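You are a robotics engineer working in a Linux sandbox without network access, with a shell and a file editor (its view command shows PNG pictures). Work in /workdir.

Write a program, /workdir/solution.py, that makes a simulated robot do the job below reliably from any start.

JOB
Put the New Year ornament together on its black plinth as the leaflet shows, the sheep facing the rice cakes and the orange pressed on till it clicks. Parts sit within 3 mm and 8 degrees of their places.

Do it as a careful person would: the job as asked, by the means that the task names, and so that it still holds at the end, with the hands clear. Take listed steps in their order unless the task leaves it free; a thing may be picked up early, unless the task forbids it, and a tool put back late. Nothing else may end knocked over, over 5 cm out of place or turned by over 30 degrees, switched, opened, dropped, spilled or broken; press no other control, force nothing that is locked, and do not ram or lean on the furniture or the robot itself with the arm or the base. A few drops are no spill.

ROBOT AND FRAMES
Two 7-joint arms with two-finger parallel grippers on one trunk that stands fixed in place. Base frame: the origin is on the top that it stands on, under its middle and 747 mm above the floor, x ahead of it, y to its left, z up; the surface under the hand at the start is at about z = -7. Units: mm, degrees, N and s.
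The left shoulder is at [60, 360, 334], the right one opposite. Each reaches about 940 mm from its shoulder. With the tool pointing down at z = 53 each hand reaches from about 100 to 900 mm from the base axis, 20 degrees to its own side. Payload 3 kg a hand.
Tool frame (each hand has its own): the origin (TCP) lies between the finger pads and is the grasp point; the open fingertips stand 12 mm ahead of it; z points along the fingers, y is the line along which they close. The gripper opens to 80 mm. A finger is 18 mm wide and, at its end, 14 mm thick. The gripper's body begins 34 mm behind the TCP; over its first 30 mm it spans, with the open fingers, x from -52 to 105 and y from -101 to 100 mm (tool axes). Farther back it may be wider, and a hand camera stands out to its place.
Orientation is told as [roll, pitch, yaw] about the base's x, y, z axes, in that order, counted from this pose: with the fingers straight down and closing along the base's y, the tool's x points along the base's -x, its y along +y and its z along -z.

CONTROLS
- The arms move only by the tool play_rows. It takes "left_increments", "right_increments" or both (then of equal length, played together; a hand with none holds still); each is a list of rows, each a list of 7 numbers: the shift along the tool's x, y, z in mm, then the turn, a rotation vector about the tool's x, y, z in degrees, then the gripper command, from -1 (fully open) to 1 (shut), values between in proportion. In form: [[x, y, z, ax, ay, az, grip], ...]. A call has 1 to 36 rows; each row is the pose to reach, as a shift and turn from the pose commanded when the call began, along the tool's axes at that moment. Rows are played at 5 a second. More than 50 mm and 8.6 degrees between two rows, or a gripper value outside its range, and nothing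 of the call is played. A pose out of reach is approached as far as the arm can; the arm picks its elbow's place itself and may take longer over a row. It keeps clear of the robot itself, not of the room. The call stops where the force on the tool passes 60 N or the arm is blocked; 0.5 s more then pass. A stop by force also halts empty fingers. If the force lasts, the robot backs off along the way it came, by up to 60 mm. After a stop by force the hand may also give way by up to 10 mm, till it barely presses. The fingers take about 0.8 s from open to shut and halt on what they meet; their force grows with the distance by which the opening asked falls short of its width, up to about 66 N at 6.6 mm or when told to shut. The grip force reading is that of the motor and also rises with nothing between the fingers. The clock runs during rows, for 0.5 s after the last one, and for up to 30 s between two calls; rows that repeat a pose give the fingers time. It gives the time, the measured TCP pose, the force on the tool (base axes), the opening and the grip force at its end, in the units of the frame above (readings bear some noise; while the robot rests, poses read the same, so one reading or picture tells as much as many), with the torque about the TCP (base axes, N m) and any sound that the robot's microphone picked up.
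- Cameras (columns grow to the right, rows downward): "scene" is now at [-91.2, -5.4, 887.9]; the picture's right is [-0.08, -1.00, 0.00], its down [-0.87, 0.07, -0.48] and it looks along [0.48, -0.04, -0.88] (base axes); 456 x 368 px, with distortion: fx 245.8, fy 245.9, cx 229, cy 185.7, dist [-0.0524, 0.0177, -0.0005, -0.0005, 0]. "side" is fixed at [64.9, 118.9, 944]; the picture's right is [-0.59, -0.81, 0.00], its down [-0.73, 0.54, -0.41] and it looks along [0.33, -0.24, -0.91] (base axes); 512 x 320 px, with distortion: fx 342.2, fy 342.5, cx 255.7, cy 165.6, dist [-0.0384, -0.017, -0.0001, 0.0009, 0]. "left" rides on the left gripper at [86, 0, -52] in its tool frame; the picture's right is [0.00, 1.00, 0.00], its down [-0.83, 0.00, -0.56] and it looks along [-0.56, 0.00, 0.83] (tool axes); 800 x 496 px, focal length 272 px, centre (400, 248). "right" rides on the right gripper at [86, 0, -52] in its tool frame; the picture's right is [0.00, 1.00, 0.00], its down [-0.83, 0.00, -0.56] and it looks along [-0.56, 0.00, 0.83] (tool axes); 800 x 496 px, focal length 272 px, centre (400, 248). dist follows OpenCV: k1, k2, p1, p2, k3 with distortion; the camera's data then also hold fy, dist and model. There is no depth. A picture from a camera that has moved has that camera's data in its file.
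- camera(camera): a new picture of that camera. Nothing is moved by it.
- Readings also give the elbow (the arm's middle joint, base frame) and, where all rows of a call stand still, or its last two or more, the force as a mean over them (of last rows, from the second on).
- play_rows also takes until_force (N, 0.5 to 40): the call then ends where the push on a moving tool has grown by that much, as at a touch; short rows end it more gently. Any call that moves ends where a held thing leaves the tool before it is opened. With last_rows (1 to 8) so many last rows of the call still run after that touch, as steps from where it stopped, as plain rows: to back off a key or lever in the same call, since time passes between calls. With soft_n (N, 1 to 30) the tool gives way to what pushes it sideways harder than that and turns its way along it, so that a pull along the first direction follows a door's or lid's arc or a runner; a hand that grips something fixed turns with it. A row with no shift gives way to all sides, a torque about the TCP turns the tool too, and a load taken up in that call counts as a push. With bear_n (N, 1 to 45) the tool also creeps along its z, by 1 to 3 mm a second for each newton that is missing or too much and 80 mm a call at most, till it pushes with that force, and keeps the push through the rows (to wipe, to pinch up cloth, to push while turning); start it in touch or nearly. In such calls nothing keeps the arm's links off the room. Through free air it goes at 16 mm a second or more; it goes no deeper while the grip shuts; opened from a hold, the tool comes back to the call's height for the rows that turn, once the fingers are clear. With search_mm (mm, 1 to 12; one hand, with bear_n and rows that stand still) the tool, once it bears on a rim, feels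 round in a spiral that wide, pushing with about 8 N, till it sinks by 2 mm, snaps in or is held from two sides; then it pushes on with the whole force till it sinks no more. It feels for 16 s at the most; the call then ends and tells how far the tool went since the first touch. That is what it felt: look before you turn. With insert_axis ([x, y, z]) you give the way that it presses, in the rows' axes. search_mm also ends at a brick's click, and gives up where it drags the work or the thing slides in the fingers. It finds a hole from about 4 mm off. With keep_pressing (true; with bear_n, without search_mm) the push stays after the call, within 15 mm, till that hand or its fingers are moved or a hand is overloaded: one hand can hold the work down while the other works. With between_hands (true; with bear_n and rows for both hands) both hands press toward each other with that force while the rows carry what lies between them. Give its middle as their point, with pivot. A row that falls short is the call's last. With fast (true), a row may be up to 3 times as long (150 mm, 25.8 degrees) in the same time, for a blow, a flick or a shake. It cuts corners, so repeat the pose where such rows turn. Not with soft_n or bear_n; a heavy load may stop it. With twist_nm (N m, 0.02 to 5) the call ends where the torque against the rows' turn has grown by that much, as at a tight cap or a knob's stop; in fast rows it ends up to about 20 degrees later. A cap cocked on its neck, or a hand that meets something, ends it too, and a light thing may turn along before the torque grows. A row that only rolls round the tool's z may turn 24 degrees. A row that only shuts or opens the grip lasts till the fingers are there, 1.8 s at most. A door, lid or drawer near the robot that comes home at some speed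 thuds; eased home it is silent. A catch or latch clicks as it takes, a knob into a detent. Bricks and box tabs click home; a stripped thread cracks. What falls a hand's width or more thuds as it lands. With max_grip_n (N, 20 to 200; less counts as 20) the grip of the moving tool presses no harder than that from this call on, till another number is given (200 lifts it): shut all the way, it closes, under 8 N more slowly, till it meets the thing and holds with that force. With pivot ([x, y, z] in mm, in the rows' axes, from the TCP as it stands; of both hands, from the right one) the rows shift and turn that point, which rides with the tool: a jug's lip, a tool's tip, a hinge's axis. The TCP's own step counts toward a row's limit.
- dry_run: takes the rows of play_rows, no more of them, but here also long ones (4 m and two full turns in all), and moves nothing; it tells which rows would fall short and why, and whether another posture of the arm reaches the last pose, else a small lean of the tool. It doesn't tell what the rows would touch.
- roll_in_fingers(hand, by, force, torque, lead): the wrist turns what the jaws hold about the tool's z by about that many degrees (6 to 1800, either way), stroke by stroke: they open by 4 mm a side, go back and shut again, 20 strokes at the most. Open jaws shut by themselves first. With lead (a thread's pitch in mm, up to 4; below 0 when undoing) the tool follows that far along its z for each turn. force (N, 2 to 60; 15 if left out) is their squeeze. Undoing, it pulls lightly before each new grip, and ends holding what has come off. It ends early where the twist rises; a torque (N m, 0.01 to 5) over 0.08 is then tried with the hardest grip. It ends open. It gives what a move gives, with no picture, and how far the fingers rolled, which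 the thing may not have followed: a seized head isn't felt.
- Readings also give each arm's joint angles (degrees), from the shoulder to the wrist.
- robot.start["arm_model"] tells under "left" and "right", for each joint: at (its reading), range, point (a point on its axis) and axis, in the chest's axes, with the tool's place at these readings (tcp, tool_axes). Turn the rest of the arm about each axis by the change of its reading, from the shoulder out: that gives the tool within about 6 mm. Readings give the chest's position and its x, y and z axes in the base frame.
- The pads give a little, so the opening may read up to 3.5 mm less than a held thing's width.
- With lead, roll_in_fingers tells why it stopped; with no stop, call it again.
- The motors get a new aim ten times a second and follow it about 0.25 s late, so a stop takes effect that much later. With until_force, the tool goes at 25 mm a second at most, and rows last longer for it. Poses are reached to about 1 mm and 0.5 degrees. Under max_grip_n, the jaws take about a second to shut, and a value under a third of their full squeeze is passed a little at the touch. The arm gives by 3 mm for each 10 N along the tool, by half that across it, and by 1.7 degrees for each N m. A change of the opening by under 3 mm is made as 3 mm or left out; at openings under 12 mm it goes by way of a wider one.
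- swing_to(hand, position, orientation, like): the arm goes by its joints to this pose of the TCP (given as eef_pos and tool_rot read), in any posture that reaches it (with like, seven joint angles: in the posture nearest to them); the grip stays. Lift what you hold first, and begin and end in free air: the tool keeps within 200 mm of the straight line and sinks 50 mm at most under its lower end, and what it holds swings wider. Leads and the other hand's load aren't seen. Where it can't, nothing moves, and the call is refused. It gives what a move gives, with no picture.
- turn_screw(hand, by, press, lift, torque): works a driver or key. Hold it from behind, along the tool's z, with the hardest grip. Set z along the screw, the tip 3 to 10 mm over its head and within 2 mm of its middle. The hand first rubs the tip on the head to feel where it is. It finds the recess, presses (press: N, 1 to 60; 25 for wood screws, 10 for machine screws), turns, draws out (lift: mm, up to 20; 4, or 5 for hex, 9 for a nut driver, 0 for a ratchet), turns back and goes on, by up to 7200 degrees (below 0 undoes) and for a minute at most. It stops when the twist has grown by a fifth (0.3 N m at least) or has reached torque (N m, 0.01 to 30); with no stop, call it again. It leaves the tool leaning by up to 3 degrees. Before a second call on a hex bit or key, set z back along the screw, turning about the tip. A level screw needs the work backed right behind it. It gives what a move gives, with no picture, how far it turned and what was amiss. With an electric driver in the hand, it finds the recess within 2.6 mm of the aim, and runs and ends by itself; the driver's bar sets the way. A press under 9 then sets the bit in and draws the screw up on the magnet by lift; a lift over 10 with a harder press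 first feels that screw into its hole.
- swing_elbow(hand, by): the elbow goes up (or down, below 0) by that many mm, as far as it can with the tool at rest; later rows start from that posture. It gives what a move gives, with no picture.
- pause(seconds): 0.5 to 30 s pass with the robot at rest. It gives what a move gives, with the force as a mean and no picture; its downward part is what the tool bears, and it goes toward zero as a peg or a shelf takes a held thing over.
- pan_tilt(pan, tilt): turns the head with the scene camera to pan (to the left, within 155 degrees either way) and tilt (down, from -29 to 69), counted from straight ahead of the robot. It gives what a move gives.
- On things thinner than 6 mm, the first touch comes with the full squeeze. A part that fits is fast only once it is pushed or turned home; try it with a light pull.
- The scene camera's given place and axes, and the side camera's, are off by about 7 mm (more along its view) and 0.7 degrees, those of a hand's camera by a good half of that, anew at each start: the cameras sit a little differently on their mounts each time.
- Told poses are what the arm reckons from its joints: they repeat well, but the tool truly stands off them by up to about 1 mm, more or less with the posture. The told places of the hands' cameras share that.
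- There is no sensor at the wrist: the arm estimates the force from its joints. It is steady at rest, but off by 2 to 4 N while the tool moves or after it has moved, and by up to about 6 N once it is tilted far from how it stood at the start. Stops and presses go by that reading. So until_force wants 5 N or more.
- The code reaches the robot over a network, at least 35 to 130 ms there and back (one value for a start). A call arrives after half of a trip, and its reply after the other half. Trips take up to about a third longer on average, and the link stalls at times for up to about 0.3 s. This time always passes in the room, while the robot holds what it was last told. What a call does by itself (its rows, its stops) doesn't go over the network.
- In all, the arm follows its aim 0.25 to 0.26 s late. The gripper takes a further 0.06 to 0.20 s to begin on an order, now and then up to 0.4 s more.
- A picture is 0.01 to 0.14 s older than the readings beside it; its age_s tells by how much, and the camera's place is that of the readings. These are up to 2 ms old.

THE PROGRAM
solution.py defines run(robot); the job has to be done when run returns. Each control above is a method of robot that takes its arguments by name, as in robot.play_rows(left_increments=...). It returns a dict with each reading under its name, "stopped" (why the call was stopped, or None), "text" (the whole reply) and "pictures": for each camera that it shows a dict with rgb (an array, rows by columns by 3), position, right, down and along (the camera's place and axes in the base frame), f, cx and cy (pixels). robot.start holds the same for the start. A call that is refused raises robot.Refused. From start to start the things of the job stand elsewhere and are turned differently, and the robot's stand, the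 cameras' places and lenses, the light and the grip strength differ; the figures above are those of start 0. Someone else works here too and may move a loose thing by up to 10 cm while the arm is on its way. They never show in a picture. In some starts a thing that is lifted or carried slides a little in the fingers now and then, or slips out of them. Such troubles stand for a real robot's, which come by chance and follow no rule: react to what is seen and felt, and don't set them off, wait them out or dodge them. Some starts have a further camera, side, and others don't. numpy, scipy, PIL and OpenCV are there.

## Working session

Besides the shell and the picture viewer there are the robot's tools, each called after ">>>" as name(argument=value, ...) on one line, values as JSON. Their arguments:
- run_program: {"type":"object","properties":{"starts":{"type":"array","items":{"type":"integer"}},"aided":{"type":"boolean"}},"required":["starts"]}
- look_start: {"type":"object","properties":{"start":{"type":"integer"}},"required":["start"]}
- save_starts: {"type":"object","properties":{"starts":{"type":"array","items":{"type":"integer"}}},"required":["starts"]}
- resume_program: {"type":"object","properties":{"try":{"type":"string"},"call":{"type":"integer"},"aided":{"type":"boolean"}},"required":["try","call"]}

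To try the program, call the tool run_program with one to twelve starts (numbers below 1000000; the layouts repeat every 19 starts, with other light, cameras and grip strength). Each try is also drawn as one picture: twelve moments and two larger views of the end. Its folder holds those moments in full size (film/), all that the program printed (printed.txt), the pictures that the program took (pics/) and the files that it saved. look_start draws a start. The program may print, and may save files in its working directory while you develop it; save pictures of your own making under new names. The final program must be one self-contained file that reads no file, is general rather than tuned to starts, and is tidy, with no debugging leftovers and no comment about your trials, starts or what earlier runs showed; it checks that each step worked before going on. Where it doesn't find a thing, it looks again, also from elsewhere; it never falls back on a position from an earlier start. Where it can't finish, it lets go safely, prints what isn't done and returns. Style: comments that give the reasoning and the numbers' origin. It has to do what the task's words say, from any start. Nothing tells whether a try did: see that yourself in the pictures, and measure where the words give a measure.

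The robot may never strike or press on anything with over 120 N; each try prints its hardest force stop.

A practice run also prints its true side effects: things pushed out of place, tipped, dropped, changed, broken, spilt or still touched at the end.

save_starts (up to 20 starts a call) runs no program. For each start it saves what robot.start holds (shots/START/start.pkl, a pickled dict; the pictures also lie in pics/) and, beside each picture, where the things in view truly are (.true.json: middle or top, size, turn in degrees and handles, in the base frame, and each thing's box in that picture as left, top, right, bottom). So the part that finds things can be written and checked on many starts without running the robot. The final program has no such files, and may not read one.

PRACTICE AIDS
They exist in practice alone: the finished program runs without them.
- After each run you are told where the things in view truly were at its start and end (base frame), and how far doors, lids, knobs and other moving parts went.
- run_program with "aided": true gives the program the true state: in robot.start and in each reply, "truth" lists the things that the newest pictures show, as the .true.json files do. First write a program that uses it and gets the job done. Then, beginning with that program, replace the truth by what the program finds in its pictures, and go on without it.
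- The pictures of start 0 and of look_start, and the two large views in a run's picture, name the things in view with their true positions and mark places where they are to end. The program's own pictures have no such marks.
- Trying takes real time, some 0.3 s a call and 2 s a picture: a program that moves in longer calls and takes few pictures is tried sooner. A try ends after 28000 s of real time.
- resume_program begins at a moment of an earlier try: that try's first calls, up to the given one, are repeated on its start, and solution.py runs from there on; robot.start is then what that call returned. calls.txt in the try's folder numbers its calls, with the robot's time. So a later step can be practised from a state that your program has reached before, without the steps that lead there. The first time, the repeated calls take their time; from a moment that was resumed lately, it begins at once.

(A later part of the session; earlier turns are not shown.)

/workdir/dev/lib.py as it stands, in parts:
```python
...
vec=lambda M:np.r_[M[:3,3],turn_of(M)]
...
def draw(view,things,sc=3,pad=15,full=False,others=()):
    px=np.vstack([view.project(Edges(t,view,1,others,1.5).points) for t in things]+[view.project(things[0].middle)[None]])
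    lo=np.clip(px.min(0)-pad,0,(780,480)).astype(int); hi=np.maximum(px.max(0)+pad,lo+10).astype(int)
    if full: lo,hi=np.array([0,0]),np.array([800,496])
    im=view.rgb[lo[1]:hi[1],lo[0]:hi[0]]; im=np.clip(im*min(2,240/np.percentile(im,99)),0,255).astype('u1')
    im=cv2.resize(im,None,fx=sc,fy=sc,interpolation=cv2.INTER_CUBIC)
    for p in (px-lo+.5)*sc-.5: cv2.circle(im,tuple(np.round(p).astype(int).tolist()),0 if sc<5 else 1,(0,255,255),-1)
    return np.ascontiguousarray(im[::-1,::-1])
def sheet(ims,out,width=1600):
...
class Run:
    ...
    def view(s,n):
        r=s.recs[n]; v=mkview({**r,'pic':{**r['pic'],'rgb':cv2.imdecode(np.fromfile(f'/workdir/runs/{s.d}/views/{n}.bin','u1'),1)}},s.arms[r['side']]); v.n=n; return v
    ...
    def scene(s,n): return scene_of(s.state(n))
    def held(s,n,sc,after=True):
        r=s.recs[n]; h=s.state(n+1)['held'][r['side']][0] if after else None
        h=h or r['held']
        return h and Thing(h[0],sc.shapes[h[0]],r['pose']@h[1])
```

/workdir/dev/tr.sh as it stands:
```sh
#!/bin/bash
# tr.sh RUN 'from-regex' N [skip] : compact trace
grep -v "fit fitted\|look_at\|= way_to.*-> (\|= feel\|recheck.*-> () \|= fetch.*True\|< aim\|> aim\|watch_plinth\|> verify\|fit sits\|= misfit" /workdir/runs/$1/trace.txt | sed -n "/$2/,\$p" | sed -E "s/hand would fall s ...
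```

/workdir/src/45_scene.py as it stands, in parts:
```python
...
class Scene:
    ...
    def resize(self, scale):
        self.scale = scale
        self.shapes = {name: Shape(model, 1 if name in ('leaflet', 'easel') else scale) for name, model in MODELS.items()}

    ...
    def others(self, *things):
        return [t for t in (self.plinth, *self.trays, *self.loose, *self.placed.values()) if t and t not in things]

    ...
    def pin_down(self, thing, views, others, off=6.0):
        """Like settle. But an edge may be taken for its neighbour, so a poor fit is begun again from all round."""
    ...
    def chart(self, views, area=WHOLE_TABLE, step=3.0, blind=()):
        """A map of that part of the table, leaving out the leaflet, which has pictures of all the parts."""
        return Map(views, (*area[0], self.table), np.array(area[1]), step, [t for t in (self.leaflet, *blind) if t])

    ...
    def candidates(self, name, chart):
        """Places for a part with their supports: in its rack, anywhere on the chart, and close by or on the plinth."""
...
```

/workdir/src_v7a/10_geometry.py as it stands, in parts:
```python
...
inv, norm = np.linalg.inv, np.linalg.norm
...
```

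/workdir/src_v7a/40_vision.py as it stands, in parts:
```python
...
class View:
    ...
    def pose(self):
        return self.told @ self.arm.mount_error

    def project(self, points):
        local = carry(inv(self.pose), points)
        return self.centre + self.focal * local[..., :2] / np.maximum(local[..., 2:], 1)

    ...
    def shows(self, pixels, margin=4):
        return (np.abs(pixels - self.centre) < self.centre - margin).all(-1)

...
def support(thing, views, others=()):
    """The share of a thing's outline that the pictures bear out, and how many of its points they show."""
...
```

```bash
cd /workdir && export OMP_NUM_THREADS=1 OPENBLAS_NUM_THREADS=1 && cat src/40_vision.py | sed -n 1,260p
```

```text
# ---------------------------------------------------------------- seeing
# A thing is measured by laying its model's edges on the edges in pictures of the hands' cameras.

LEAST, TYPICAL, MOST = np.array(list(PAINTS.values()), np.float32).transpose(2, 0, 1)
VIVID = [list(PAINTS).index(paint) for paint in ('red', 'orange', 'gold', 'green', 'white')]
BLUR = np.float32([0.06, 0.1, 0.2])  # how softly a paint's range ends, in each of its measures
MOUNT_SLACK = [3, 3, 5, 0.4, 0.4, 0.4]  # how far a hand's camera is off its told pose, as the robot's description has it
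SURE, FOUND, DOUBTED = 0.5, 0.3, 0.2  # a thing in its place has a support of 0.4 to 0.8, a mere guess of about 0.1
CHANCE, CLEARLY = 0.04, 0.06  # by chance, a wrong fit may be better than the right one by the first, hardly by the second


def likeness(tones, paint):
    """1 where a colour lies in the paint's range, falling to 0 outside it."""
    excess = np.maximum(np.maximum(LEAST[paint] - tones, tones - MOST[paint]), 0) / BLUR
    return np.exp(-0.5 * (excess ** 2).sum(-1))


class Thing:
    """A model and where it is."""

    def __init__(self, name, shape, pose):
        self.name, self.shape, self.pose = name, shape, pose

    def at(self, pose):
        return Thing(self.name, self.shape, pose)

    @property
    def middle(self):
        return carry(self.pose, self.shape.middle)

    @property
    def bottom(self):
        return carry(self.pose, self.shape.corners)[:, 2].min()

    def distance(self, other):
        """How far it is from another thing; below 0 where it reaches into that."""
        return other.shape.distance(carry(inv(other.pose) @ self.pose, self.shape.cloud[::5])).min()

    def cast(self, origin, rays):
        back = inv(self.pose)
        return self.shape.cast(carry(back, origin), rays @ back[:3, :3].T)


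class View:
    """A picture from a hand's camera."""

    def __init__(self, picture, arm):
        self.arm, self.tool, self.told = arm, arm.pose, frame(picture['position'])
        self.told[:3, :3] = Rotation.from_matrix(np.c_[picture['right'], picture['down'], picture['along']]).as_matrix()
        self.focal, self.centre = picture['f'], np.array([picture['cx'], picture['cy']]) - 0.5
        self.rgb = picture['rgb'].astype(np.float32)
        # Paper, fingers and cakes are white, so the palest tenth of the picture shows its colour cast.
        colours = self.rgb[::3, ::3].reshape(-1, 3)
        colours = colours[colours.max(1) <= max(249, np.median(colours.max(1)))]
        self.white = np.median(colours[colours.min(1) >= np.percentile(colours.min(1), 90)], 0) + 1
        self.fingers = [Thing('finger', FINGER, self.tool @ finger) for finger in finger_frames(arm.gap)]
        self.held = [arm.held.at(self.tool @ arm.held.pose)] if arm.held else []

    @property
    def pose(self):
        return self.told @ self.arm.mount_error

    def project(self, points):
        local = carry(inv(self.pose), points)
        return self.centre + self.focal * local[..., :2] / np.maximum(local[..., 2:], 1)

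    def rays(self, pixels):
        return np.c_[(pixels - self.centre) / self.focal, np.ones(len(pixels))] @ self.pose[:3, :3].T

    def shows(self, pixels, margin=4):
        return (np.abs(pixels - self.centre) < self.centre - margin).all(-1)

    def colours(self, pixels):
        return cv2.remap(self.rgb, pixels.astype(np.float32), None, cv2.INTER_LINEAR)

    def tones(self, colours):
        """The measures in which PAINTS are told; the 0.08 keeps the grain of dark places down."""
        return np.log(colours / self.white + 0.08) @ np.float32([[1, 0, 0.5], [-1, 1, 0.5], [0, -1, 0]])

    def hidden(self, points, others):
        """Which points lie behind the fingers, what they hold or the other things."""
        eye, hidden = self.pose[:3, 3], np.zeros(len(points), bool)
        rays = points - eye
        lengths = norm(rays, axis=1)
        for other in self.fingers + self.held + list(others):
            to = other.middle - eye
            near = ~hidden & (norm(np.cross(rays, to), axis=1) < other.shape.radius * lengths)
            if near.any():
                hidden[near] = (1 - other.cast(eye, rays[near])[0]) * lengths[near] > 0.3
        return hidden


def outline(thing, eye, focal, spacing, wanted=None):
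    """Points on the edges of a thing that show from the eye, spacing pixels apart; for each a step of one
    pixel across the edge, and the paints before and behind that step."""
    shape, back = thing.shape, inv(thing.pose)
    edges, origin = shape.edges, carry(back, eye)
    first, second = edges[:, 6:9] @ origin + edges[:, 9] > 0, edges[:, 10:13] @ origin + edges[:, 13] > 0
    sharp = (edges[:, 6:9] * edges[:, 10:13]).sum(1) < 0.5  # gentler creases are shaded smoothly
    edges = edges[(first != second) | first & sharp]
    a, b = carry(thing.pose, edges[:, :3]) - eye, carry(thing.pose, edges[:, 3:6]) - eye
    across = np.cross(a, b)
    lengths = focal * norm(across, axis=1) / (norm(a, axis=1) * norm(b, axis=1))
    marks = np.arange(spacing / 2, lengths.sum(), spacing)
    k = np.searchsorted(np.cumsum(lengths), marks)
    rays = a[k] + ((np.cumsum(lengths)[k] - marks) / lengths[k])[:, None] * (b - a)[k]
    steps = across[k] * (norm(rays, axis=1) / norm(across[k], axis=1) / focal)[:, None]
    keep = np.flatnonzero(wanted(eye + rays)) if wanted else np.arange(len(rays))
    keep = keep[(1 - thing.cast(eye, rays[keep])[0]) * norm(rays[keep], axis=1) < 0.3]
    rays, steps = rays[keep], steps[keep]
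    far, piece, face = [r.reshape(2, -1) for r in thing.cast(eye, np.vstack([rays - 0.7 * steps, rays + 0.7 * steps]))]
    paints, normals = np.where(np.isfinite(far), shape.paints[piece], 0), shape.planes[face, :3]
    jump = np.abs(np.diff(np.minimum(far, 9), axis=0))[0] * norm(rays, axis=1) > 4
    real = (paints[0] != paints[1]) | (paints[0] > 0) & (jump | ((normals[0] * normals[1]).sum(1) < 0.5))
    return eye + rays[real], steps[real], paints[:, real]


class Edges:
    """A thing's outline in one view, with the offset and the strength of the picture's edge at each point."""

    def __init__(self, thing, view, reach, others=(), spacing=3):
        points, steps, paints = outline(thing, view.pose[:3, 3], view.focal, spacing,
                                        lambda points: view.shows(view.project(points)))
        clear = ~(view.hidden(points - 3 * steps, others) | view.hidden(points + 3 * steps, others))
        self.view, self.points, paints = view, points[clear], paints[:, clear]
        pixels = view.project(self.points)
        along = view.project(self.points + 0.01 * np.cross(self.points - view.pose[:3, 3], steps[clear])) - pixels
        along /= norm(along, axis=1)[:, None]
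        self.normals = along @ [[0, -1], [1, 0]]
        self.counts = np.where(paints[0] == paints[1], 0.4, 1.0)  # a crease shows only in a lucky light
        self.offsets = self.strengths = np.zeros(0)
        if not len(pixels):
            return
        self.counts /= cKDTree(pixels).query_ball_point(pixels, spacing / 3, return_length=True)  # edges may coincide
        offsets = np.arange(-reach - 1.5, reach + 1.6, 0.5)
        lines = pixels[:, None] + offsets[:, None] * self.normals[:, None]
        strips = [view.colours(lines + side * along[:, None]) for side in (-1, 0, 1)]
        colours = sum(strips) / 3
        change, sideways = norm(colours[:, 2:] - colours[:, :-2], axis=2), norm(strips[2] - strips[0], axis=2)[:, 3:-3]
        before, here, after = change[:, 1:-3], change[:, 2:-2], change[:, 3:-1]
        tones = view.tones(colours)
        # An edge counts if it is distinct, runs the right way, and has the right paints on its two sides.
        least = 4 + 0.05 * norm(colours[:, 3:-3], axis=2)
        strength = here ** 2 / (here ** 2 + least ** 2 + 0.6 * sideways ** 2) * (here >= before) * (here > after)
        seen, expected = (tones[:, 6:] - tones[:, :-6]) / BLUR, (TYPICAL[paints[1]] - TYPICAL[paints[0]]) / BLUR
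        agreement = (seen * expected[:, None]).sum(2) / (norm(seen, axis=2) * norm(expected, axis=1)[:, None] + 1e-6)
        sure = np.clip(norm(expected, axis=1) / 2 - 0.5, 0, 1)[:, None]
        strength *= 1 - sure * np.clip(0.6 - 1.2 * agreement, 0, 1)
        strength *= (0.6 + 0.4 * likeness(tones[:, :-6], paints[0, :, None])) * (0.6 + 0.4 * likeness(tones[:, 6:], paints[1, :, None]))
        offsets = offsets[3:-3] + 0.25 * (before - after) / np.minimum(before - 2 * here + after, -1e-6)
        best = np.arange(len(pixels)), (strength * np.exp(-(np.minimum(np.abs(offsets), 99) / reach) ** 2)).argmax(1)
        self.strengths = strength[best]
        self.offsets = np.where(self.strengths > 0, offsets[best], 0)
        # The models are good to about 0.15 mm. Errors along an outline hang together, so many points
        # tell little more than twenty.
        noise = np.hypot(0.15 + reach / 15, 0.15 * view.focal / norm(self.points - view.pose[:3, 3], axis=1))
        self.weights = self.strengths * self.counts / (1 + (self.offsets / (0.3 + reach / 4)) ** 2) ** 2
        self.weights *= 20 / (20 + len(pixels)) / noise ** 2

    def slopes(self):
        """How far the offsets move with a shift of each point along the base's axes."""
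        local = carry(inv(self.view.pose), self.points)
        slopes = self.view.focal / local[:, 2:] * np.c_[self.normals, -(self.normals * local[:, :2]).sum(1) / local[:, 2]]
        return slopes @ self.view.pose[:3, :3].T


def support(thing, views, others=()):
    """The share of a thing's outline that the pictures bear out, and how many of its points they show."""
    found = shown = 0
    for view in views:
        edges = Edges(thing, view, 2, others)
        found += (edges.counts * edges.strengths * np.exp(-(edges.offsets / 1.3) ** 2)).sum()
        shown += edges.counts.sum()
    return found / (shown + 3), shown


def fit(thing, views, slack, reach, others=(), pivot=None, shift=(0, 0, 0)):
    """The thing moved onto its edges in the pictures, which are looked for that many pixels far at first; gives its
    support, and the thing. slack is how far it may be off, in shifts along and turns about the axes of pivot.
    The fit begins with the shift, of which it keeps only as much as the edges call for."""
    pivot, slack = frame(thing.middle) if pivot is None else pivot, np.array(slack, float)
    start, unknowns = inv(pivot) @ thing.pose, np.r_[shift, np.zeros(3)]
    thing = thing.at(pivot @ frame(shift) @ start)
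    for reach in np.geomspace(reach, 1.5, 5):
        normal, pull = np.diag(slack ** -2), -unknowns / slack ** 2
        for view in views:
            edges = Edges(thing, view, reach, others, max(2.5, reach * 0.7))
            if len(edges.points):
                slopes, levers = edges.slopes() @ pivot[:3, :3], carry(inv(pivot), edges.points) - unknowns[:3]
                rows = np.c_[slopes, np.radians(np.cross(levers, slopes))]
                normal += rows.T @ (rows * edges.weights[:, None])
                pull += rows.T @ (edges.offsets * edges.weights)
        unknowns += np.linalg.solve(normal, pull)
        thing = thing.at(pivot @ frame(unknowns[:3], unknowns[3:]) @ start)
    return support(thing, views, others)[0], thing


def best_of(fits, doubt=0.0):
    """The best of some pairs of a support and a thing; to beat the first, another has to be better by doubt."""
    return max(fits, key=lambda found: found[0] + doubt * (found is fits[0]))


def best_fit(guesses, views, slack, reach, others=(), pivot=None, doubt=0.0):
    """The support of the guess that fits best, and that guess fitted."""
    return best_of([fit(guess, views, slack, reach, others, pivot) for guess in guesses], doubt)


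class Calibration:
    """The kit's scale, the table's height and how the cameras sit, from pictures of the plinth from several sides.
    The plinth is found in each picture by itself, and all is then set to bring its corners to where they were found."""

    def __init__(self):
        self.corners = Shape(MODELS['plinth']).corners[::10]
        self.marks = []  # for each hand, its pictures with the corners' pixels
        self.unknowns = np.array([USUAL_SCALE, USUAL_TABLE])  # then, for each hand: the plinth's x, y and yaw, and the mount's error

    def plinth(self, unknowns):
        return Thing('plinth', Shape(MODELS['plinth'], unknowns[0]), frame((*unknowns[-9:-7], unknowns[1])) @ spin(unknowns[-7]))

    def sighted(self, plinth, view, good):
        """A mount may be 10 mm off, too far for the edges to pull the plinth in; so a poor fit is begun again from all round."""
        slack = 8, 8, 12, 0.7, 0.7, 3
        fits = [best_fit([plinth], [view], slack, 6)]
        for z in 0, -11, 11:
            if best_of(fits)[0] < good:
                guesses = [plinth.at(frame((x, y, z)) @ plinth.pose) for x in (-12, -4, 4, 12) for y in (-12, -4, 4, 12)]
                fits.append(best_fit(guesses, [view], slack, 9))
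        return best_of(fits, CHANCE)

    def misses(self, unknowns, marks):
        misses = [(unknowns[:2] - (USUAL_SCALE, USUAL_TABLE)) / (0.03, 6)]
        for own, row in zip(marks, unknowns[2:].reshape(-1, 9)):
            points = carry(frame((*row[:2], unknowns[1])) @ spin(row[2]), self.corners * unknowns[0])
            misses.append(row[3:] / MOUNT_SLACK)
            for view, pixels in own:
                view.arm.mount_error = frame(row[3:6], row[6:])
                misses.append((view.project(points) - pixels).ravel())
        return misses

    def add(self, views, pose):
        """Take in one hand's pictures of a plinth at about that pose. Gives the plinth, or None if they don't agree."""
        unknowns = np.r_[self.unknowns, pose[:2, 3], heading(pose), np.zeros(6)]
        for good in SURE, FOUND, FOUND:
            plinth = self.plinth(unknowns)
            fits = [self.sighted(plinth, view, good) for view in views]
            marks = self.marks + [[(view, view.project(carry(seen.pose, self.corners * unknowns[0])))
                                   for view, (score, seen) in zip(views, fits) if score > DOUBTED]]
            unknowns = least_squares(lambda x: np.concatenate(self.misses(x, marks)), unknowns, loss='soft_l1', x_scale='jac').x
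            misses = self.misses(unknowns, marks)[-len(views):]
        if len(marks[-1]) == len(views) > 3 and np.sqrt(np.square(misses).mean(1)).max() < 1:  # good ones miss by 0.2 pixels
            self.marks, self.unknowns = marks, unknowns
            return self.plinth(unknowns)


class Map:
    """Pictures laid on level planes and averaged, to find where a model's view from above fits in."""
    TURNS = 8  # directions of edges that are told apart
```

```bash
cd /workdir && export OMP_NUM_THREADS=1 OPENBLAS_NUM_THREADS=1 && cat > /tmp/b.py <<'EOF'
exec(open('/workdir/dev/lib.py').read())
R=Run('034_start5'); v=R.view(54); sc=R.scene(54); h=R.held(54,sc); v.held=[h]
t=[t for t in sc.trays if t.name=='screen tray'][0]
print(support(t,[v],sc.others(t)), sc.pin_down(t,[v],sc.others(t))[0], norm(v.pose[:3,3]-t.middle))
sheet([draw(v,[t],1.5,full=True,others=sc.others(t))],'/workdir/v/a.png')
EOF
python3 /tmp/b.py
```

```text
(np.float64(0.17684540758493233), np.float64(294.1333333333334)) 0.291977973235603 366.7088602920209
```

View /workdir/v/a.png

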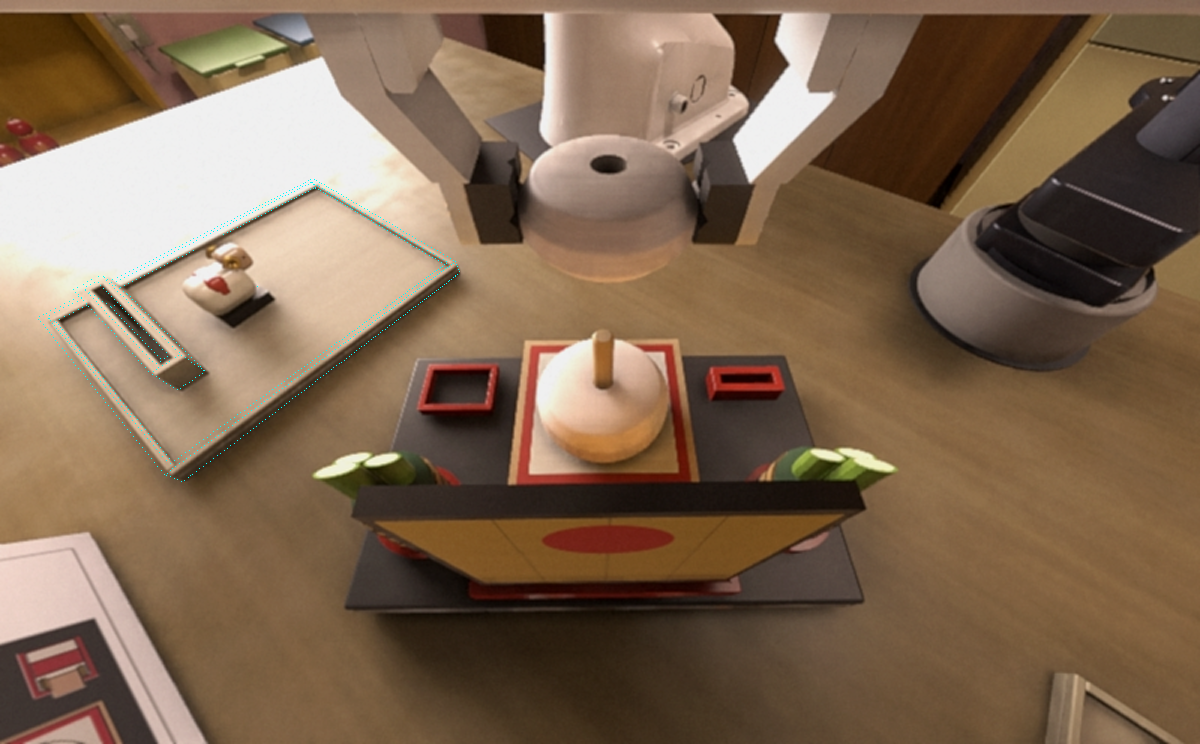

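```bash
cd /workdir && export OMP_NUM_THREADS=1 OPENBLAS_NUM_THREADS=1 && W=150 dev/tr.sh 034_start0 INJECT 24 | grep -v "play\|! "; echo; W=150 dev/tr.sh 034_start10 INJECT 400 | grep "INJ\|find\|settle\|> take" | head -64
```

```text
 341 97 INJECT sign 0.2 [360 64 166.]
 344 97 > look_round
 357 98 > take sign[379.2 118 -0.4 -0.6 1.1 -80.4] Pick(left [ 9 -30 30 137 0 73 109.] grip[ -1.3 0 54.7 180 0 -15 0 ] w5.8)
 361 98 settle sign (view79) 0.27 [ 0.05 -1.05 0 -2.26 0 -0.05]
 361 98 > look_round
 375 100 > take sign[383.1 119.5 -0.5 1.6 -0.8 -79.6] Pick(left [ 42 -30 0 137 0 73 -128.] grip[ 0 -2.3 58.6 -90 15 0 0 ] w26.4)
 379 100 settle sign (view84) 0.25 [ 0.06 2.34 -0.01 -1.05 0 -1.12]
 379 100 > look_round
 394 102 > take sign[383.4 119.2 -0.6 1.5 -0.6 -80.9] Pick(left [ 33 -30 0 137 0 73 -48.] grip[ -1.3 0 54.7 0 0 -15 0 ] w5.8)
 396 102 = recheck (view88) -> (sign[383.4 119.2 -0.6 1.5 -0.6 -80.9]) 
 396 102 > look_round
 410 105 > take sign[383.4 119.6 -0.2 2.1 -1.2 -80.6] Pick(left [ 9 -30 30 137 0 73 109.] grip[ -1.3 0 54.7 180 0 -15 0 ] w5.8)
 414 105 settle sign (view93) 0.28 [-0.64 5.48 0 1.33 0 0.84]

 405 113 INJECT large cake 0.8 [220 -62 139.]
 419 115 = find large cake map -> (0.13, large cake[ 44.7 -288.6 -8.4 0 0 -0.4]) 
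 419 117 = find large cake map -> (0.71, large cake[ 219.4 -62.5 43.3 0 0 -179.3]) 
 419 119 = find large cake map -> (0.70, large cake[ 219.4 -62.5 43.3 -0.1 0 -177.8]) 
 419 121 = find large cake map -> (0.70, large cake[ 219.4 -62.5 43.3 -0.1 0 -177.6]) 
 423 125 > take large cake[ 219.4 -62.5 43.3 0 0 -179.3] Pick(left [ 69 -30 0 137 0 73 -92.] grip[ 0 0 22 0 0 0 0.] w56.0)
 427 125 settle large cake (view98) 0.55 [-0.39 0.03 0.05 0.01 0.04 -0.93]
 429 126 settle large cake (view98, view99) 0.54 [-0.35 0.06 0.03 0.03 0.05 2.35]
 440 128 = find large cake map -> (0.15, large cake[ 45.4 -288.9 -7.3 -0.1 0 -179.9]) 
 440 130 = find large cake map -> (0.71, large cake[219.5 -62.5 43.5 0 0 1.2]) 
 440 132 = find large cake map -> (0.72, large cake[ 219.5 -62.5 43.5 0 0 -176.2]) 
 440 134 = find large cake map -> (0.74, large cake[219.5 -62.5 43.5 0.1 0 175.8]) 
 444 139 > take large cake[219.5 -62.5 43.5 0.1 0 175.8] Pick(left [ 69 -30 0 137 0 73 -91.] grip[ 0 0 22 0 0 0 0.] w56.0)
 448 139 settle large cake (view104) 0.55 [-0.13 -0.17 0 0.01 0.04 -3.4 ]
 450 139 settle large cake (view104, view105) 0.54 [-0.13 -0.17 0 0.01 0.04 -3.4 ]
 461 142 = find large cake map -> (0.15, large cake[ 44.4 -290.5 -8.2 0 0.1 3.9]) 
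 461 144 = find large cake map -> (0.70, large cake[219.5 -62.7 43.4 -0.1 0 0.1]) 
 461 146 = find large cake map -> (0.71, large cake[ 219.5 -62.8 43.4 0 -0.1 -177 ]) 
 461 148 = find large cake map -> (0.72, large cake[219.5 -62.7 43.4 0 0.1 175.9]) 
 465 154 > take large cake[219.5 -62.7 43.4 0 0.1 175.9] Pick(left [ 69 -30 0 137 0 73 -91.] grip[ 0 0 22 0 0 0 0.] w56.0)
 469 154 settle large cake (view110) 0.53 [-0.31 -0.44 0.13 0.03 0.03 -3.71]
 471 154 settle large cake (view110, view111) 0.54 [-0.29 -0.43 0.13 0.02 0.03 -3.46]
 482 156 = find large cake map -> (0.16, large cake[233.7 81.8 -2.4 0 0 -1.8]) 
 482 159 = find large cake map -> (0.72, large cake[ 219.4 -62.5 43.3 0 0 -179.1]) 
 482 160 = find large cake map -> (0.72, large cake[ 219.4 -62.5 43.3 0 0 -178.7]) 
 482 162 = find large cake map -> (0.72, large cake[ 219.4 -62.5 43.3 0 0 -178.4]) 
 486 166 > take large cake[ 219.4 -62.5 43.3 0 0 -178.4] Pick(left [ 69 -30 0 137 0 73 -91.] grip[ 0 0 22 0 0 0 0.] w56.0)
 490 167 settle large cake (view116) 0.56 [-0.3 -0.21 0.17 0.03 0.04 0.56]
 492 167 settle large cake (view116, view117) 0.56 [-0.3 -0.21 0.16 0.03 0.05 0.65]
 503 169 = find large cake map -> (0.14, large cake[233.9 81.7 -2.4 0 0 5.9]) 
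 503 170 = find large cake map -> (0.71, large cake[219.6 -62.5 43.6 0 0 -1.7]) 
 503 172 = find large cake map -> (0.71, large cake[219.6 -62.5 43.4 0 0 175.2]) 
 503 174 = find large cake map -> (0.72, large cake[ 219.6 -62.5 43.4 0.1 -0.1 -177.6]) 
 510 178 > take large cake[ 219.6 -62.5 43.4 0.1 -0.1 -177.6] Pick(right [ 38 -30 30 137 0 73 -139.] grip[ 0 0 20 0 0 0 0.] w56.0)
 514 178 settle large cake (view122) 0.69 [-0.24 -0.09 0.05 0.03 -0.03 0.35]
 516 178 settle large cake (view122, view123) 0.69 [-0.23 -0.09 0.04 0.03 -0.03 0.65]
 527 180 = find large cake map -> (0.16, large cake[356.7 133.6 -1.8 0 0 4.2]) 
 527 182 = find large cake map -> (0.77, large cake[219.6 -61.9 43.4 -0.1 0 0.1]) 
 527 184 = find large cake map -> (0.78, large cake[ 219.6 -61.9 43.2 -0.2 -0.2 -179.5]) 
 527 185 = find large cake map -> (0.78, large cake[ 219.6 -61.9 43.2 -0.2 -0.2 -179.5]) 
 536 191 > take large cake[ 219.6 -61.9 43.2 -0.2 -0.2 -179.5] Pick(left [ 69 -30 0 137 0 73 -92.] grip[ 0 0 22 0 0 0 0.] w56.0)
 540 191 settle large cake (view128) 0.56 [0.09 0.93 0.27 0.01 0.04 0.41]
 542 191 settle large cake (view128, view129) 0.57 [ 0.09 0.93 0.27 0.01 0.03 -0.29]
 553 193 = find large cake map -> (0.14, large cake[ 44.8 -289 -7.4 0.1 0 178.6]) 
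 553 195 = find large cake map -> (0.68, large cake[219.6 -62.7 43.4 -0.1 0 -1 ]) 
 553 197 = find large cake map -> (0.70, large cake[219.6 -62.6 43.1 0.1 0.3 176.4]) 
 553 199 = find large cake map -> (0.70, large cake[219.6 -62.6 43.1 0 0.3 176.3]) 
 561 204 > take large cake[219.6 -62.6 43.1 0 0.3 176.3] Pick(right [ 38 -30 30 137 0 73 -138.] grip[ 0 0 20 0 0 0 0.] w56.0)
 565 204 settle large cake (view134) 0.71 [ 0.08 -0.47 0.04 -0.02 -0.04 -0.36]
 567 204 settle large cake (view134, view135) 0.71 [ 0.08 -0.46 0.05 -0.02 -0.05 -1.1 ]
 578 206 = find large cake map -> (0.21, large cake[354 136.2 -0.4 0 -0.1 172.1]) 
 578 208 = find large cake map -> (0.78, large cake[219.7 -61.9 43.1 -0.1 -0.1 5.8]) 
 578 210 = find large cake map -> (0.77, large cake[ 219.7 -61.9 42.9 -0.1 -0.3 -173.5]) 
 578 212 = find large cake map -> (0.77, large cake[219.7 -61.9 42.9 0.2 0.3 176.8]) 
 587 217 > take large cake[219.7 -61.9 43.1 -0.1 -0.1 5.8] Pick(left [ 69 -30 0 137 0 73 -93.] grip[ 0 0 22 0 0 0 0.] w56.0)
 591 217 settle large cake (view140) 0.55 [-0.26 -0.33 0.23 -0.01 -0.03 -2.65]
 593 218 settle large cake (view140, view141) 0.54 [-0.22 -0.33 0.24 0 -0.03 -2.06]
 604 219 = find large cake map -> (0.19, large cake[ 15.6 -262.8 19.9 69 71.6 -80.9]) 
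 604 221 = find large cake map -> (0.70, large cake[219.6 -62.5 43.3 0 0 179.2]) 
 604 223 = find large cake map -> (0.70, large cake[ 219.6 -62.5 43.2 -0.1 -0.1 -179.2]) 
 604 225 = find large cake map -> (0.70, large cake[ 219.6 -62.5 43.2 -0.1 -0.1 -179.3]) 
 608 230 > take large cake[219.6 -62.5 43.3 0 0 179.2] Pick(left [ 69 -30 0 137 0 73 -87.] grip[ 0 0 22 0 0 0 0.] w56.0)
 612 230 settle large cake (view146) 0.55 [-0.28 -0.28 0.17 0.02 0.03 2.79]
 614 230 settle large cake (view146, view147) 0.54 [-0.12 -0.17 0.03 0.02 0.05 -2.96]
```

```bash
cd /workdir && sed -n 258,340p src/40_vision.py; cat dev/truthlog.py; sed -n '/^PAINTS/,/}/p' src/10_geometry.py
```

```text
    """Pictures laid on level planes and averaged, to find where a model's view from above fits in."""
    TURNS = 8  # directions of edges that are told apart

    def __init__(self, views, centre, half, step, blind=()):
        self.views, self.step, self.layers = views, step, {}
        self.size = tuple(int(2 * h / step) for h in half)
        self.corner = np.array(centre[:2]) - half
        self.pictures = []
        for view in views:
            fine = step * view.focal / max(view.pose[2, 3] - centre[2], 80)  # pixels to a cell
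            clear = np.ones(view.rgb.shape[:2], np.uint8)
            for thing in view.fingers + view.held + list(blind):
                for piece in thing.shape.pieces:
                    cv2.fillConvexPoly(clear, cv2.convexHull(view.project(carry(thing.pose, piece)).astype(np.int32)), 0)
            self.pictures.append(np.dstack([cv2.GaussianBlur(view.rgb, (0, 0), 0.3 * fine), cv2.erode(clear, np.ones((9, 9)))]))

    def layer(self, height):
        """For each cell at that height, how like each paint it is and how like an edge in each direction."""
        if height not in self.layers:
            total, seen = np.zeros((len(PAINTS) + self.TURNS, *self.size[::-1]), np.float32), 0
            cells = np.array([[self.step, 0, self.corner[0]], [0, self.step, self.corner[1]], [0, 0, height], [0, 0, 1]])
            for view, picture in zip(self.views, self.pictures):
                lens = np.array([[view.focal, 0, view.centre[0]], [0, view.focal, view.centre[1]], [0, 0, 1]])
                warp = lens @ inv(view.pose)[:3] @ cells
                flat = cv2.warpPerspective(picture, warp, self.size, flags=cv2.INTER_LINEAR | cv2.WARP_INVERSE_MAP)
                depth = warp[2, 0] * np.arange(self.size[0]) + warp[2, 1] * np.arange(self.size[1])[:, None] + warp[2, 2]
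                weight = cv2.erode(flat[..., 3], np.ones((3, 3))) * (depth > 20) * np.float32(300 / np.maximum(depth, 150))
                tones = view.tones(flat[..., :3])
                gx, gy = [cv2.Sobel(tones / BLUR, -1, k, 1 - k, scale=1 / 8) for k in (1, 0)]
                xx, xy, yy = [(a * b) @ np.ones(3, np.float32) for a, b in ((gx, gx), (gx, gy), (gy, gy))]
                for paint in range(1, len(PAINTS)):
                    total[paint] += weight * likeness(tones, paint)
                for k, a in enumerate(np.arange(self.TURNS) * 2 * np.pi / self.TURNS):
                    along = np.maximum(((xx - yy) * float(np.cos(a)) + 2 * xy * float(np.sin(a))) / (xx + yy + 0.12), 0)
                    total[len(PAINTS) + k] += weight * cv2.dilate(along ** 2, np.ones((2, 2)))
                seen = seen + weight
            self.layers[height] = total / (seen + 0.3)
        return self.layers[height]

    def match(self, points, slopes, paints, weights, yaw):
        """For each cell, the weighted sum of what lies under a set of marks that is centred there and turned
        by yaw. A mark asks for its paint or, where it has none, for an edge with its slope."""
        (w, h), total, rise = self.size, np.zeros(self.size[::-1], np.float32), 2 * self.step
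        shifts = np.round(carry(spin(yaw), points)[:, :2] / self.step).astype(int)
        kinds = np.where(paints, paints, len(PAINTS) + np.round((slopes + yaw) * self.TURNS / 180).astype(int) % self.TURNS)
        for z, kind, (x, y), weight in zip(points[:, 2].tolist(), kinds, shifts.tolist(), weights.tolist()):
            layer = self.layer(rise * round(z / rise))
            total[max(-y, 0):h - y, max(-x, 0):w - x] += weight * layer[kind, max(y, 0):h + y, max(x, 0):w + x]
        return total

    def search(self, thing, yaws, count):
        """The best few places for a thing that lies as this one does, turned by any of the yaws."""
        thing = thing.at(frame((*-thing.middle[:2], 0)) @ thing.pose)
        eye, radius = thing.middle + 3000 * UP, thing.shape.radius
        points, steps, paints = outline(thing, eye, 3000 / self.step, max(1.0, radius / self.step / 12),
                                        lambda points: points[:, 2] < 150)  # what is higher shows in too few views
        # Each edge should show, with the thing's paint on its side of it and not on the other.
        marks = [(point, np.degrees(np.arctan2(step[1], step[0])), 0, 1) for point, step in zip(points, steps)]
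        for side, way in (0, -1), (1, 1):
            for point, step, paint, other in zip(points, steps, paints[side], paints[1 - side]):
                if paint and paint != other:
                    marks += [(point + way * step, 0, paint, 0.6), (point - way * step * (1 if other else 2), 0, paint, -0.6)]
        marks = [*map(np.array, zip(*marks))]
        scores = np.array([self.match(*marks, yaw) for yaw in yaws]) / len(points)
        # And none of its vivid paints may be missing.
        rays = np.c_[np.mgrid[-radius:radius:24j, -radius:radius:24j].reshape(2, -1).T, np.full(576, -3000)]
        far, piece, _ = thing.cast(eye, rays)
        hit = np.isfinite(far)
        points, paints = eye + rays[hit] * far[hit, None], thing.shape.paints[piece[hit]]
        for paint in VIVID:
            patch = points[paints == paint]
            if len(patch) > 0.06 * len(points):
                patch = patch[::len(patch) // 12 + 1]
                ones = np.ones(len(patch), int)
                scores *= np.minimum([0.3 + 1.4 * self.match(patch, ones, paint * ones, ones / len(ones), yaw) for yaw in yaws], 1)
        found, spread = [], int(max(12, radius / 3) / self.step)
        for _ in range(count):
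            k, y, x = np.unravel_index(scores.argmax(), scores.shape)
            place = frame((*(self.corner + (x * self.step, y * self.step)), 0)) @ spin(yaws[k])
            found.append(thing.at(place @ thing.pose))
            scores[np.abs(wrap(yaws - yaws[k])) < 60, max(y - spread, 0):y + spread, max(x - spread, 0):x + spread] = 0
        return found
# true pose of things by name along a run: truthlog.py RUN name
exec(open('/workdir/dev/lib.py').read())
R=Run(sys.argv[1]); last=None
for n,r in enumerate(R.recs):
    c=sorted([(tuple(t['centre']),t['yaw'],t['tilt']) for t in r['truth'] or [] if TN.get(t['name'])==sys.argv[2]])
    new=[x for x in c if x not in (last or [])]
    if new: print(n,r['call'],*new,end=' | ')
    last=(last or [])+new
PAINTS = {'any': ((-9, 0.15, 9), (-9, 0.25, 9), (-9, -0.5, 9)),  # least, typical, most; typical is a table top
          'red': ((0.55, 1.0, 9), (-9, 0.15, 0.55), (-9, -0.7, 9)),
          'orange': ((0.33, 0.5, 0.85), (0.48, 0.9, 9), (-1.0, -0.2, 9)),
          'gold': ((0.03, 0.2, 0.33), (0.45, 0.7, 9), (-0.9, -0.25, 9)),
          'green': ((-9, -0.2, -0.09), (0.3, 0.7, 9), (-9, -0.7, 9)),
          'pine': ((-9, -0.15, -0.05), (0.1, 0.35, 9), (-9, -0.95, -0.3)),
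          'cream': ((-0.12, 0.02, 0.15), (0.12, 0.25, 0.45), (-0.25, 0.15, 9)),
          'white': ((-0.15, 0, 0.1), (-0.15, 0.04, 0.17), (-0.05, 0.15, 9)),
          'paper': ((-0.15, 0, 0.1), (-0.15, 0.04, 0.14), (-0.6, 0, 9)),
          'black': ((-0.05, 0.1, 0.22), (-0.1, 0.08, 0.3), (-9, -1.15, -0.75)),
          'gloss': ((-0.15, 0.1, 0.22), (-0.15, 0.15, 0.3), (-9, -0.5, 9)),  # black lacquer that may mirror a lamp
          'dark': ((-9, 0.1, 9), (-9, 0.2, 9), (-9, -1.2, -0.6)),
          'hole': ((0.2, 0.7, 9), (-9, 0.4, 9), (-9, -1.4, -0.7)),
          'wood': ((0.04, 0.15, 0.3), (0.13, 0.3, 0.65), (-1.2, -0.3, 0.35)),
          'grey': ((0, 0.08, 0.16), (0.08, 0.18, 0.32), (-1.1, -0.4, 0.1))}
```

```bash
cd /workdir && export OMP_NUM_THREADS=1 OPENBLAS_NUM_THREADS=1 && cat > /tmp/b.py <<'EOF'
exec(open('/workdir/dev/lib.py').read())
R=Run('034_start10'); sc=R.scene(97); t=[t for t in sc.loose if t.name=='large cake'][0]; ims=[]
for n in 98,99,123:
    v=R.view(n); print(n,support(t,[v],sc.others(t))); ims.append(draw(v,[t],1,full=True,others=sc.others(t)))
R=Run('034_start0'); sc=R.scene(75); vs=[R.view(n) for n in (75,76,77)]
print([ (x['centre'],x['yaw'],x['tilt']) for x in R.recs[77]['truth'] if 'sign' in x['name']])
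near=np.array([360,64]); ch=sc.chart(vs,(near,(230,230)),blind=[sc.plinth,*sc.placed.values()])
for s,p in sc.candidates('sign',ch): print(round(s,2),vec(p.pose),p.middle)
ims.append(draw(vs[1],[p],1,full=True,others=sc.others()))
sheet(ims,'/workdir/v/a.png')
EOF
python3 /tmp/b.py
```

```text
98 (np.float64(0.5133096606013684), np.float64(61.0))
99 (np.float64(0.0), np.float64(0.0))
123 (np.float64(0.0), np.float64(0.0))
[([394.0, 2.0, -4.0], -160.0, 90)]
0.32 [379.25 118.    -0.44  -0.56   1.05 -80.44] [379.81 117.88  29.51]
0.88 [ 403.93  -25.53   -1.79   23.78 -119.67 -116.46] [393.98   2.7   -2.88]
0.83 [383.9   30.96  -2.11  91.31  12.93  18.08] [393.99   2.78  -3.  ]
```

View /workdir/v/a.png

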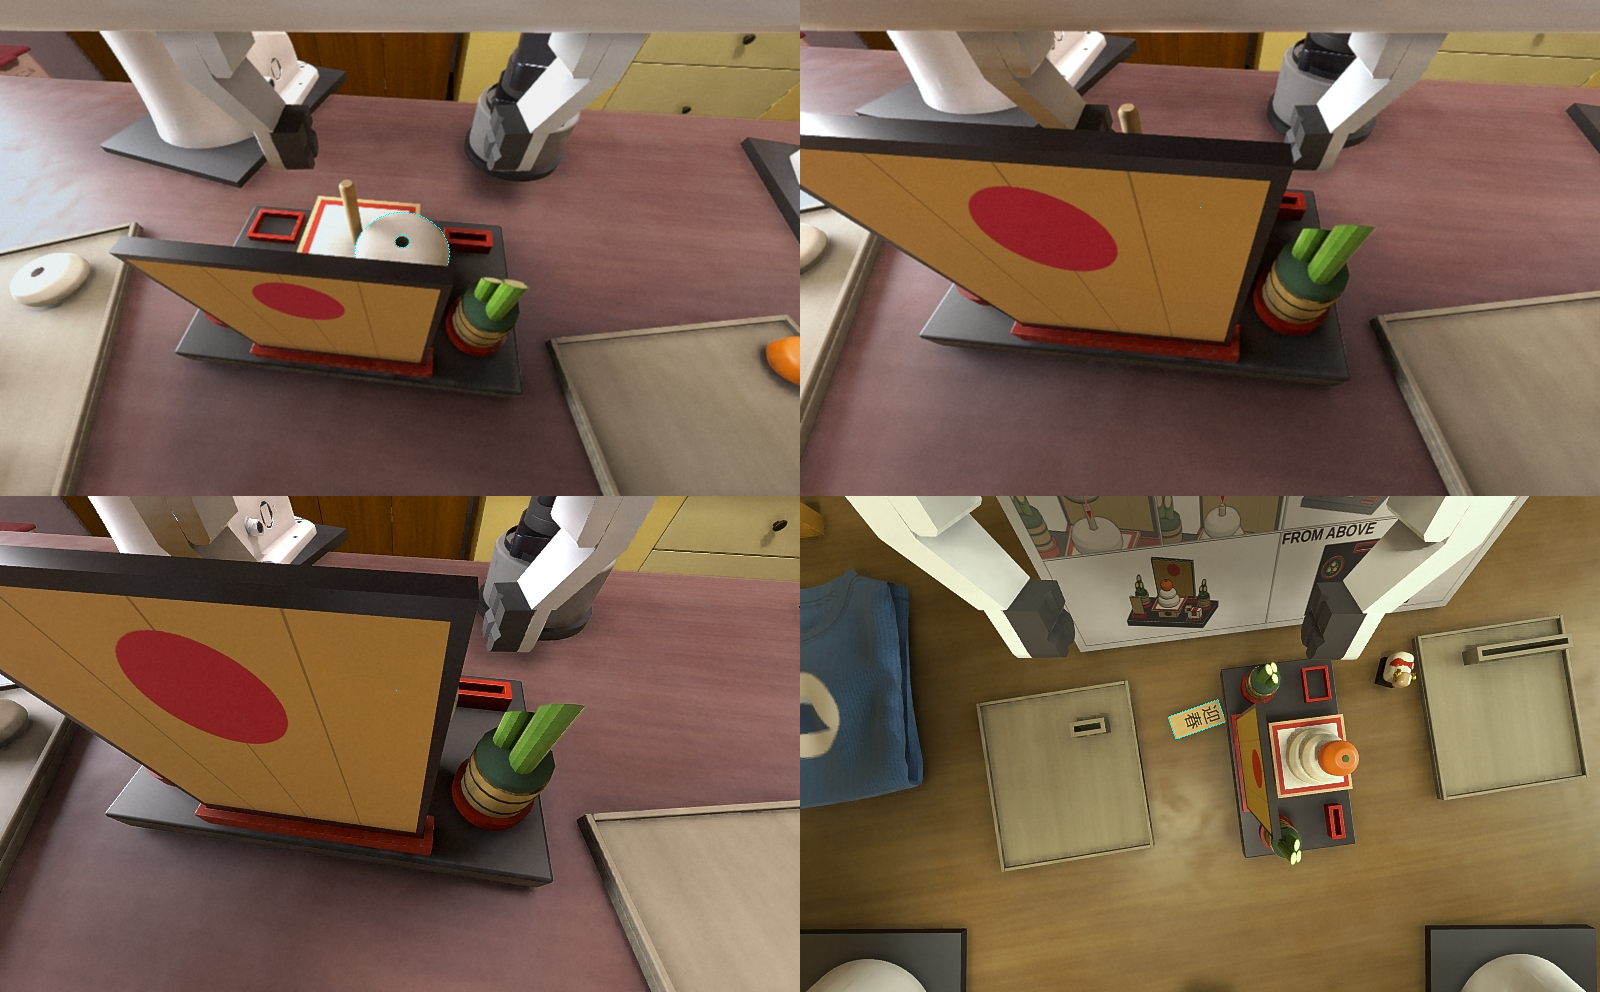

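```bash
cd /workdir && export OMP_NUM_THREADS=1 OPENBLAS_NUM_THREADS=1 && for r in 4:sheep 6:small 16:orange; do W=130 dev/tr.sh 034_start${r%:*} "INJECT ${r#*:}" 400 | grep "INJ\|find\|settle\|> take" | head -7; done; W=170 dev/tr.sh 034_start10 "INJECT sign" 400 | grep "INJ\|settle\|> take\|max_grip_n.: 200\|slipped" | head -30 | cut -c1-150; cat > /tmp/b.py <<'EOF'
exec(open('/workdir/dev/lib.py').read())
ims=[]
for d,name in ('034_start4','sheep'),('034_start6','small'),('034_start16','orange'),('034_start10','sign'),('034_start3','sign'):
    R=Run(d); N=len(R.recs); best=None
    for n in range(N-12,N):
        for t in R.recs[n]['truth'] or []:
            if name in t['name']:
                v=R.view(n); c=np.array(t['centre']); px=v.project(c); dist=norm(v.pose[:3,3]-c)
                if v.shows(px,60) and px[1]<330 and (not best or dist<best[0]): best=(dist,v,px,t)
    _,v,px,t=best; x,y=px.astype(int); print(d,v.n,t['centre'],t['yaw'],t['tilt'])
    ims.append(cv2.resize(v.rgb[y-60:y+60,x-60:x+60].astype('u1')[::-1,::-1],None,fx=2.6,fy=2.6,interpolation=cv2.INTER_CUBIC))
sheet(ims,'/workdir/v/a.png')
EOF
python3 /tmp/b.py
```

```text
 382 119 INJECT sheep 0.1 [ 236 -342 170.]
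 398 123 = find sheep map -> (0.40, sheep[ 302.5 -128.1 23.3 -7.6 -96 8.5]) 
 402 222 > take sheep[ 302.5 -128.1 23.3 -7.6 -96 8.5] Pick(left [ 75 -30 0 137 0 73 -87.] grip[ 4.5 0 23.2 180 0 60 0 ] w20.6)
 406 222 settle sheep (view91) 0.32 [ 0.9 5.47 0.59 0.53 0.16 -0.51]
 408 222 settle sheep (view91, view92) 0.22 [ 1.41 5.67 0.16 1.11 -1.62 -0.79]
 419 225 = find sheep map -> (0.64, sheep[ 303.7 -119.3 7 65.8 -68.2 -70.6]) 
 450 233 = find sheep map -> (0.66, sheep[ 302.6 -119.3 7.7 70.5 -72.2 -66.1]) 
 236 79 INJECT small cake 0.5 [ 310 -153 170.]
 249 81 = find small cake map -> (0.28, small cake[ 311.5 -222 23.2 9.5 92.3 14.5]) 
 249 83 = find small cake map -> (0.20, small cake[265.9 -69.5 66.8 0 -0.1 178.3]) 
 249 85 = find small cake map -> (0.24, small cake[265.5 -70.6 65.3 0.1 -0.1 179.9]) 
 249 87 = find small cake map -> (0.20, small cake[261.9 -71.4 66.3 0.1 0.1 -5.6]) 
 279 91 = find small cake map -> (0.23, small cake[611.6 543.5 -3.4 0 0.1 11.5]) 
 279 94 = find small cake map -> (0.40, small cake[224.6 -55.2 37.4 -7 99.5 -29.1]) 
 289 117 INJECT orange 0.8 [342 164 166.]
 301 120 = find orange map -> (0.13, orange[266.3 186.1 6.3 -75.5 72.1 91.9]) 
 301 122 = find orange map -> (0.32, orange[212.6 116.9 19.9 0 0 -5.6]) 
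 301 125 = find orange map -> (0.29, orange[284.4 144.5 18.2 -48.8 30.6 106.1]) 
 301 128 = find orange map -> (0.35, orange[284.8 146.7 18.5 -59.1 20.1 123.7]) 
 333 132 = find orange map -> (0.16, orange[ 617.7 -437 1 6.9 57 -17.4]) 
 333 135 = find orange map -> (0.22, orange[212.9 108.7 19.5 0 0 4.3]) 
 756 254 INJECT sign 0.7 [217 27 136.]
 759 254 ! bring the sign slipped out of the fingers
 759 254 ! insert the sign slipped out of the fingers
 870 267 > take sign[139.9 77.8 -3.1 -91.4 7.9 -3.8] Pick(left [ 99 -30 -30 137 0 73 -23.] grip[ 0 -16.5 43.5 -90 120 0 0 ] w28.0)
 874 267 settle sign (view204) 0.87 [-1.37 -0.31 0 -0.38 0.95 -1.25]
 876 267 settle sign (view204, view205) 0.85 [-1.35 0.58 -0.08 1.17 0.95 -1.51]
 880 267 play l 2 [0 0 0 0 0 0 1.] {'max_grip_n': 200} | pos [144.4, 121.2, 12.7] F [-0.1, 0.1, 2.8] gap 0.0 24.6 | 
 903 272 > take sign[132.5 77.6 -3.6 -90.6 4.6 7.7] Pick(right [ 75 -30 0 137 0 73 -17.] grip[ 0 -13 53 90 90 0 0.] w28.0)
 907 272 settle sign (view210) 0.90 [ 0.13 0.87 -0.43 1.03 -0.13 -6.01]
 909 272 settle sign (view210, view211) 0.88 [-0.04 1.62 -0.2 1.33 -0.09 -6.62]
 913 272 play r 2 [ 0 0 0 0 0 0 1.] {'max_grip_n': 200} | pos [131.2, 130.0, 8.0] F [2.0, 2.1, -0.8] gap 26.6 37.7 | 
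 943 276 > take sign[335.1 153.9 -1.8 1.2 -0.7 -65.1] Pick(right [ 89 -30 -30 137 0 73 -140.] grip[ 0 -2.3 61.7 -90 15 0 0 ] w28.0)
 947 276 settle sign (view220) 0.13 [-0.01 2.66 -0.03 -0.82 0 -1.25]
 969 278 > take sign[334.1 154.4 -1.9 1.4 -0.9 -65 ] Pick(left [ 68 -30 -30 137 0 73 -111.] grip[ 0 -2.3 61.7 -90 15 0 0 ] w28.0)
 973 278 settle sign (view225) 0.14 [ 0.81 2.88 -0.06 -2.01 -0.01 1.7 ]
1019 285 > take sign[ 273.4 230.8 0.6 -42.3 101 -101 ] Pick(right [ 34 -30 30 137 0 73 -77.] grip[ 0 -16.5 62.5 -90 60 0 0 ] w28.0)
1023 285 settle sign (view238) 0.83 [ 0.16 -0.5 0.42 -0.34 0.06 0.44]
1025 285 settle sign (view238, view239) 0.80 [ 0.17 -0.5 0.31 -0.23 0.07 -0.11]
1029 285 play r 2 [ 0 0 0 0 0 0 1.] {'max_grip_n': 200} | pos [317.5, 186.4, 17.4] F [1.1, 5.0, -0.3] gap 26.6 38.5 | 
1031 285 ! take the sign slipped out of the fingers
1031 285 ! fetch the sign slipped out of the fingers
1045 288 > take sign[332.7 152.6 -1.4 0.7 -0.4 -66.6] Pick(right [ 89 -30 -30 137 0 73 -139.] grip[ 0 -2.3 61.7 -90 15 0 0 ] w28.0)
1049 288 settle sign (view244) 0.07 [-0.49 0.41 0.02 0.32 0.01 -1.41]
1069 289 > take sign[333.5 153.6 -1.9 1.5 -0.9 -64.9] Pick(left [ 38 -30 0 137 0 73 -27.] grip[ 0 0 60 0 0 0 0.] w6.1)
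1073 290 settle sign (view249) 0.27 [ 3.71 -2.6 0.09 0.15 0.05 -0.65]
1087 292 > take sign[332.4 152.8 -1.5 0 0.1 -66.3] Pick(left [ 68 -30 -30 137 0 73 -113.] grip[ 0 -2.3 61.7 -90 15 0 0 ] w28.0)
1091 292 settle sign (view254) 0.07 [ 0.51 0.65 0.02 0.56 0 1.08]
1111 295 > take sign[333.1 153.3 -1.6 0.5 -0.2 -64 ] Pick(right [ 65 -30 0 137 0 73 -51.] grip[ -1.8 0 59.8 180 0 -15 0 ] w6.1)
1115 295 settle sign (view259) 0.30 [ 0.11 -2.12 -0.01 -1.8 0 -1.5 ]
1117 296 settle sign (view259, view260) 0.31 [-2.97 2.42 0.09 0.51 -0.05 4.3 ]
034_start4 184 [285.0, -116.0, 8.0] -91.0 90
034_start6 158 [527.0, -187.0, 17.0] 124.0 56
034_start16 163 [281.0, 151.0, 47.0] -105.0 134
034_start10 249 [291.0, 206.0, 0.0] 39.0 90
034_start3 125 [311.0, 11.0, 43.0] 29.0 0
```

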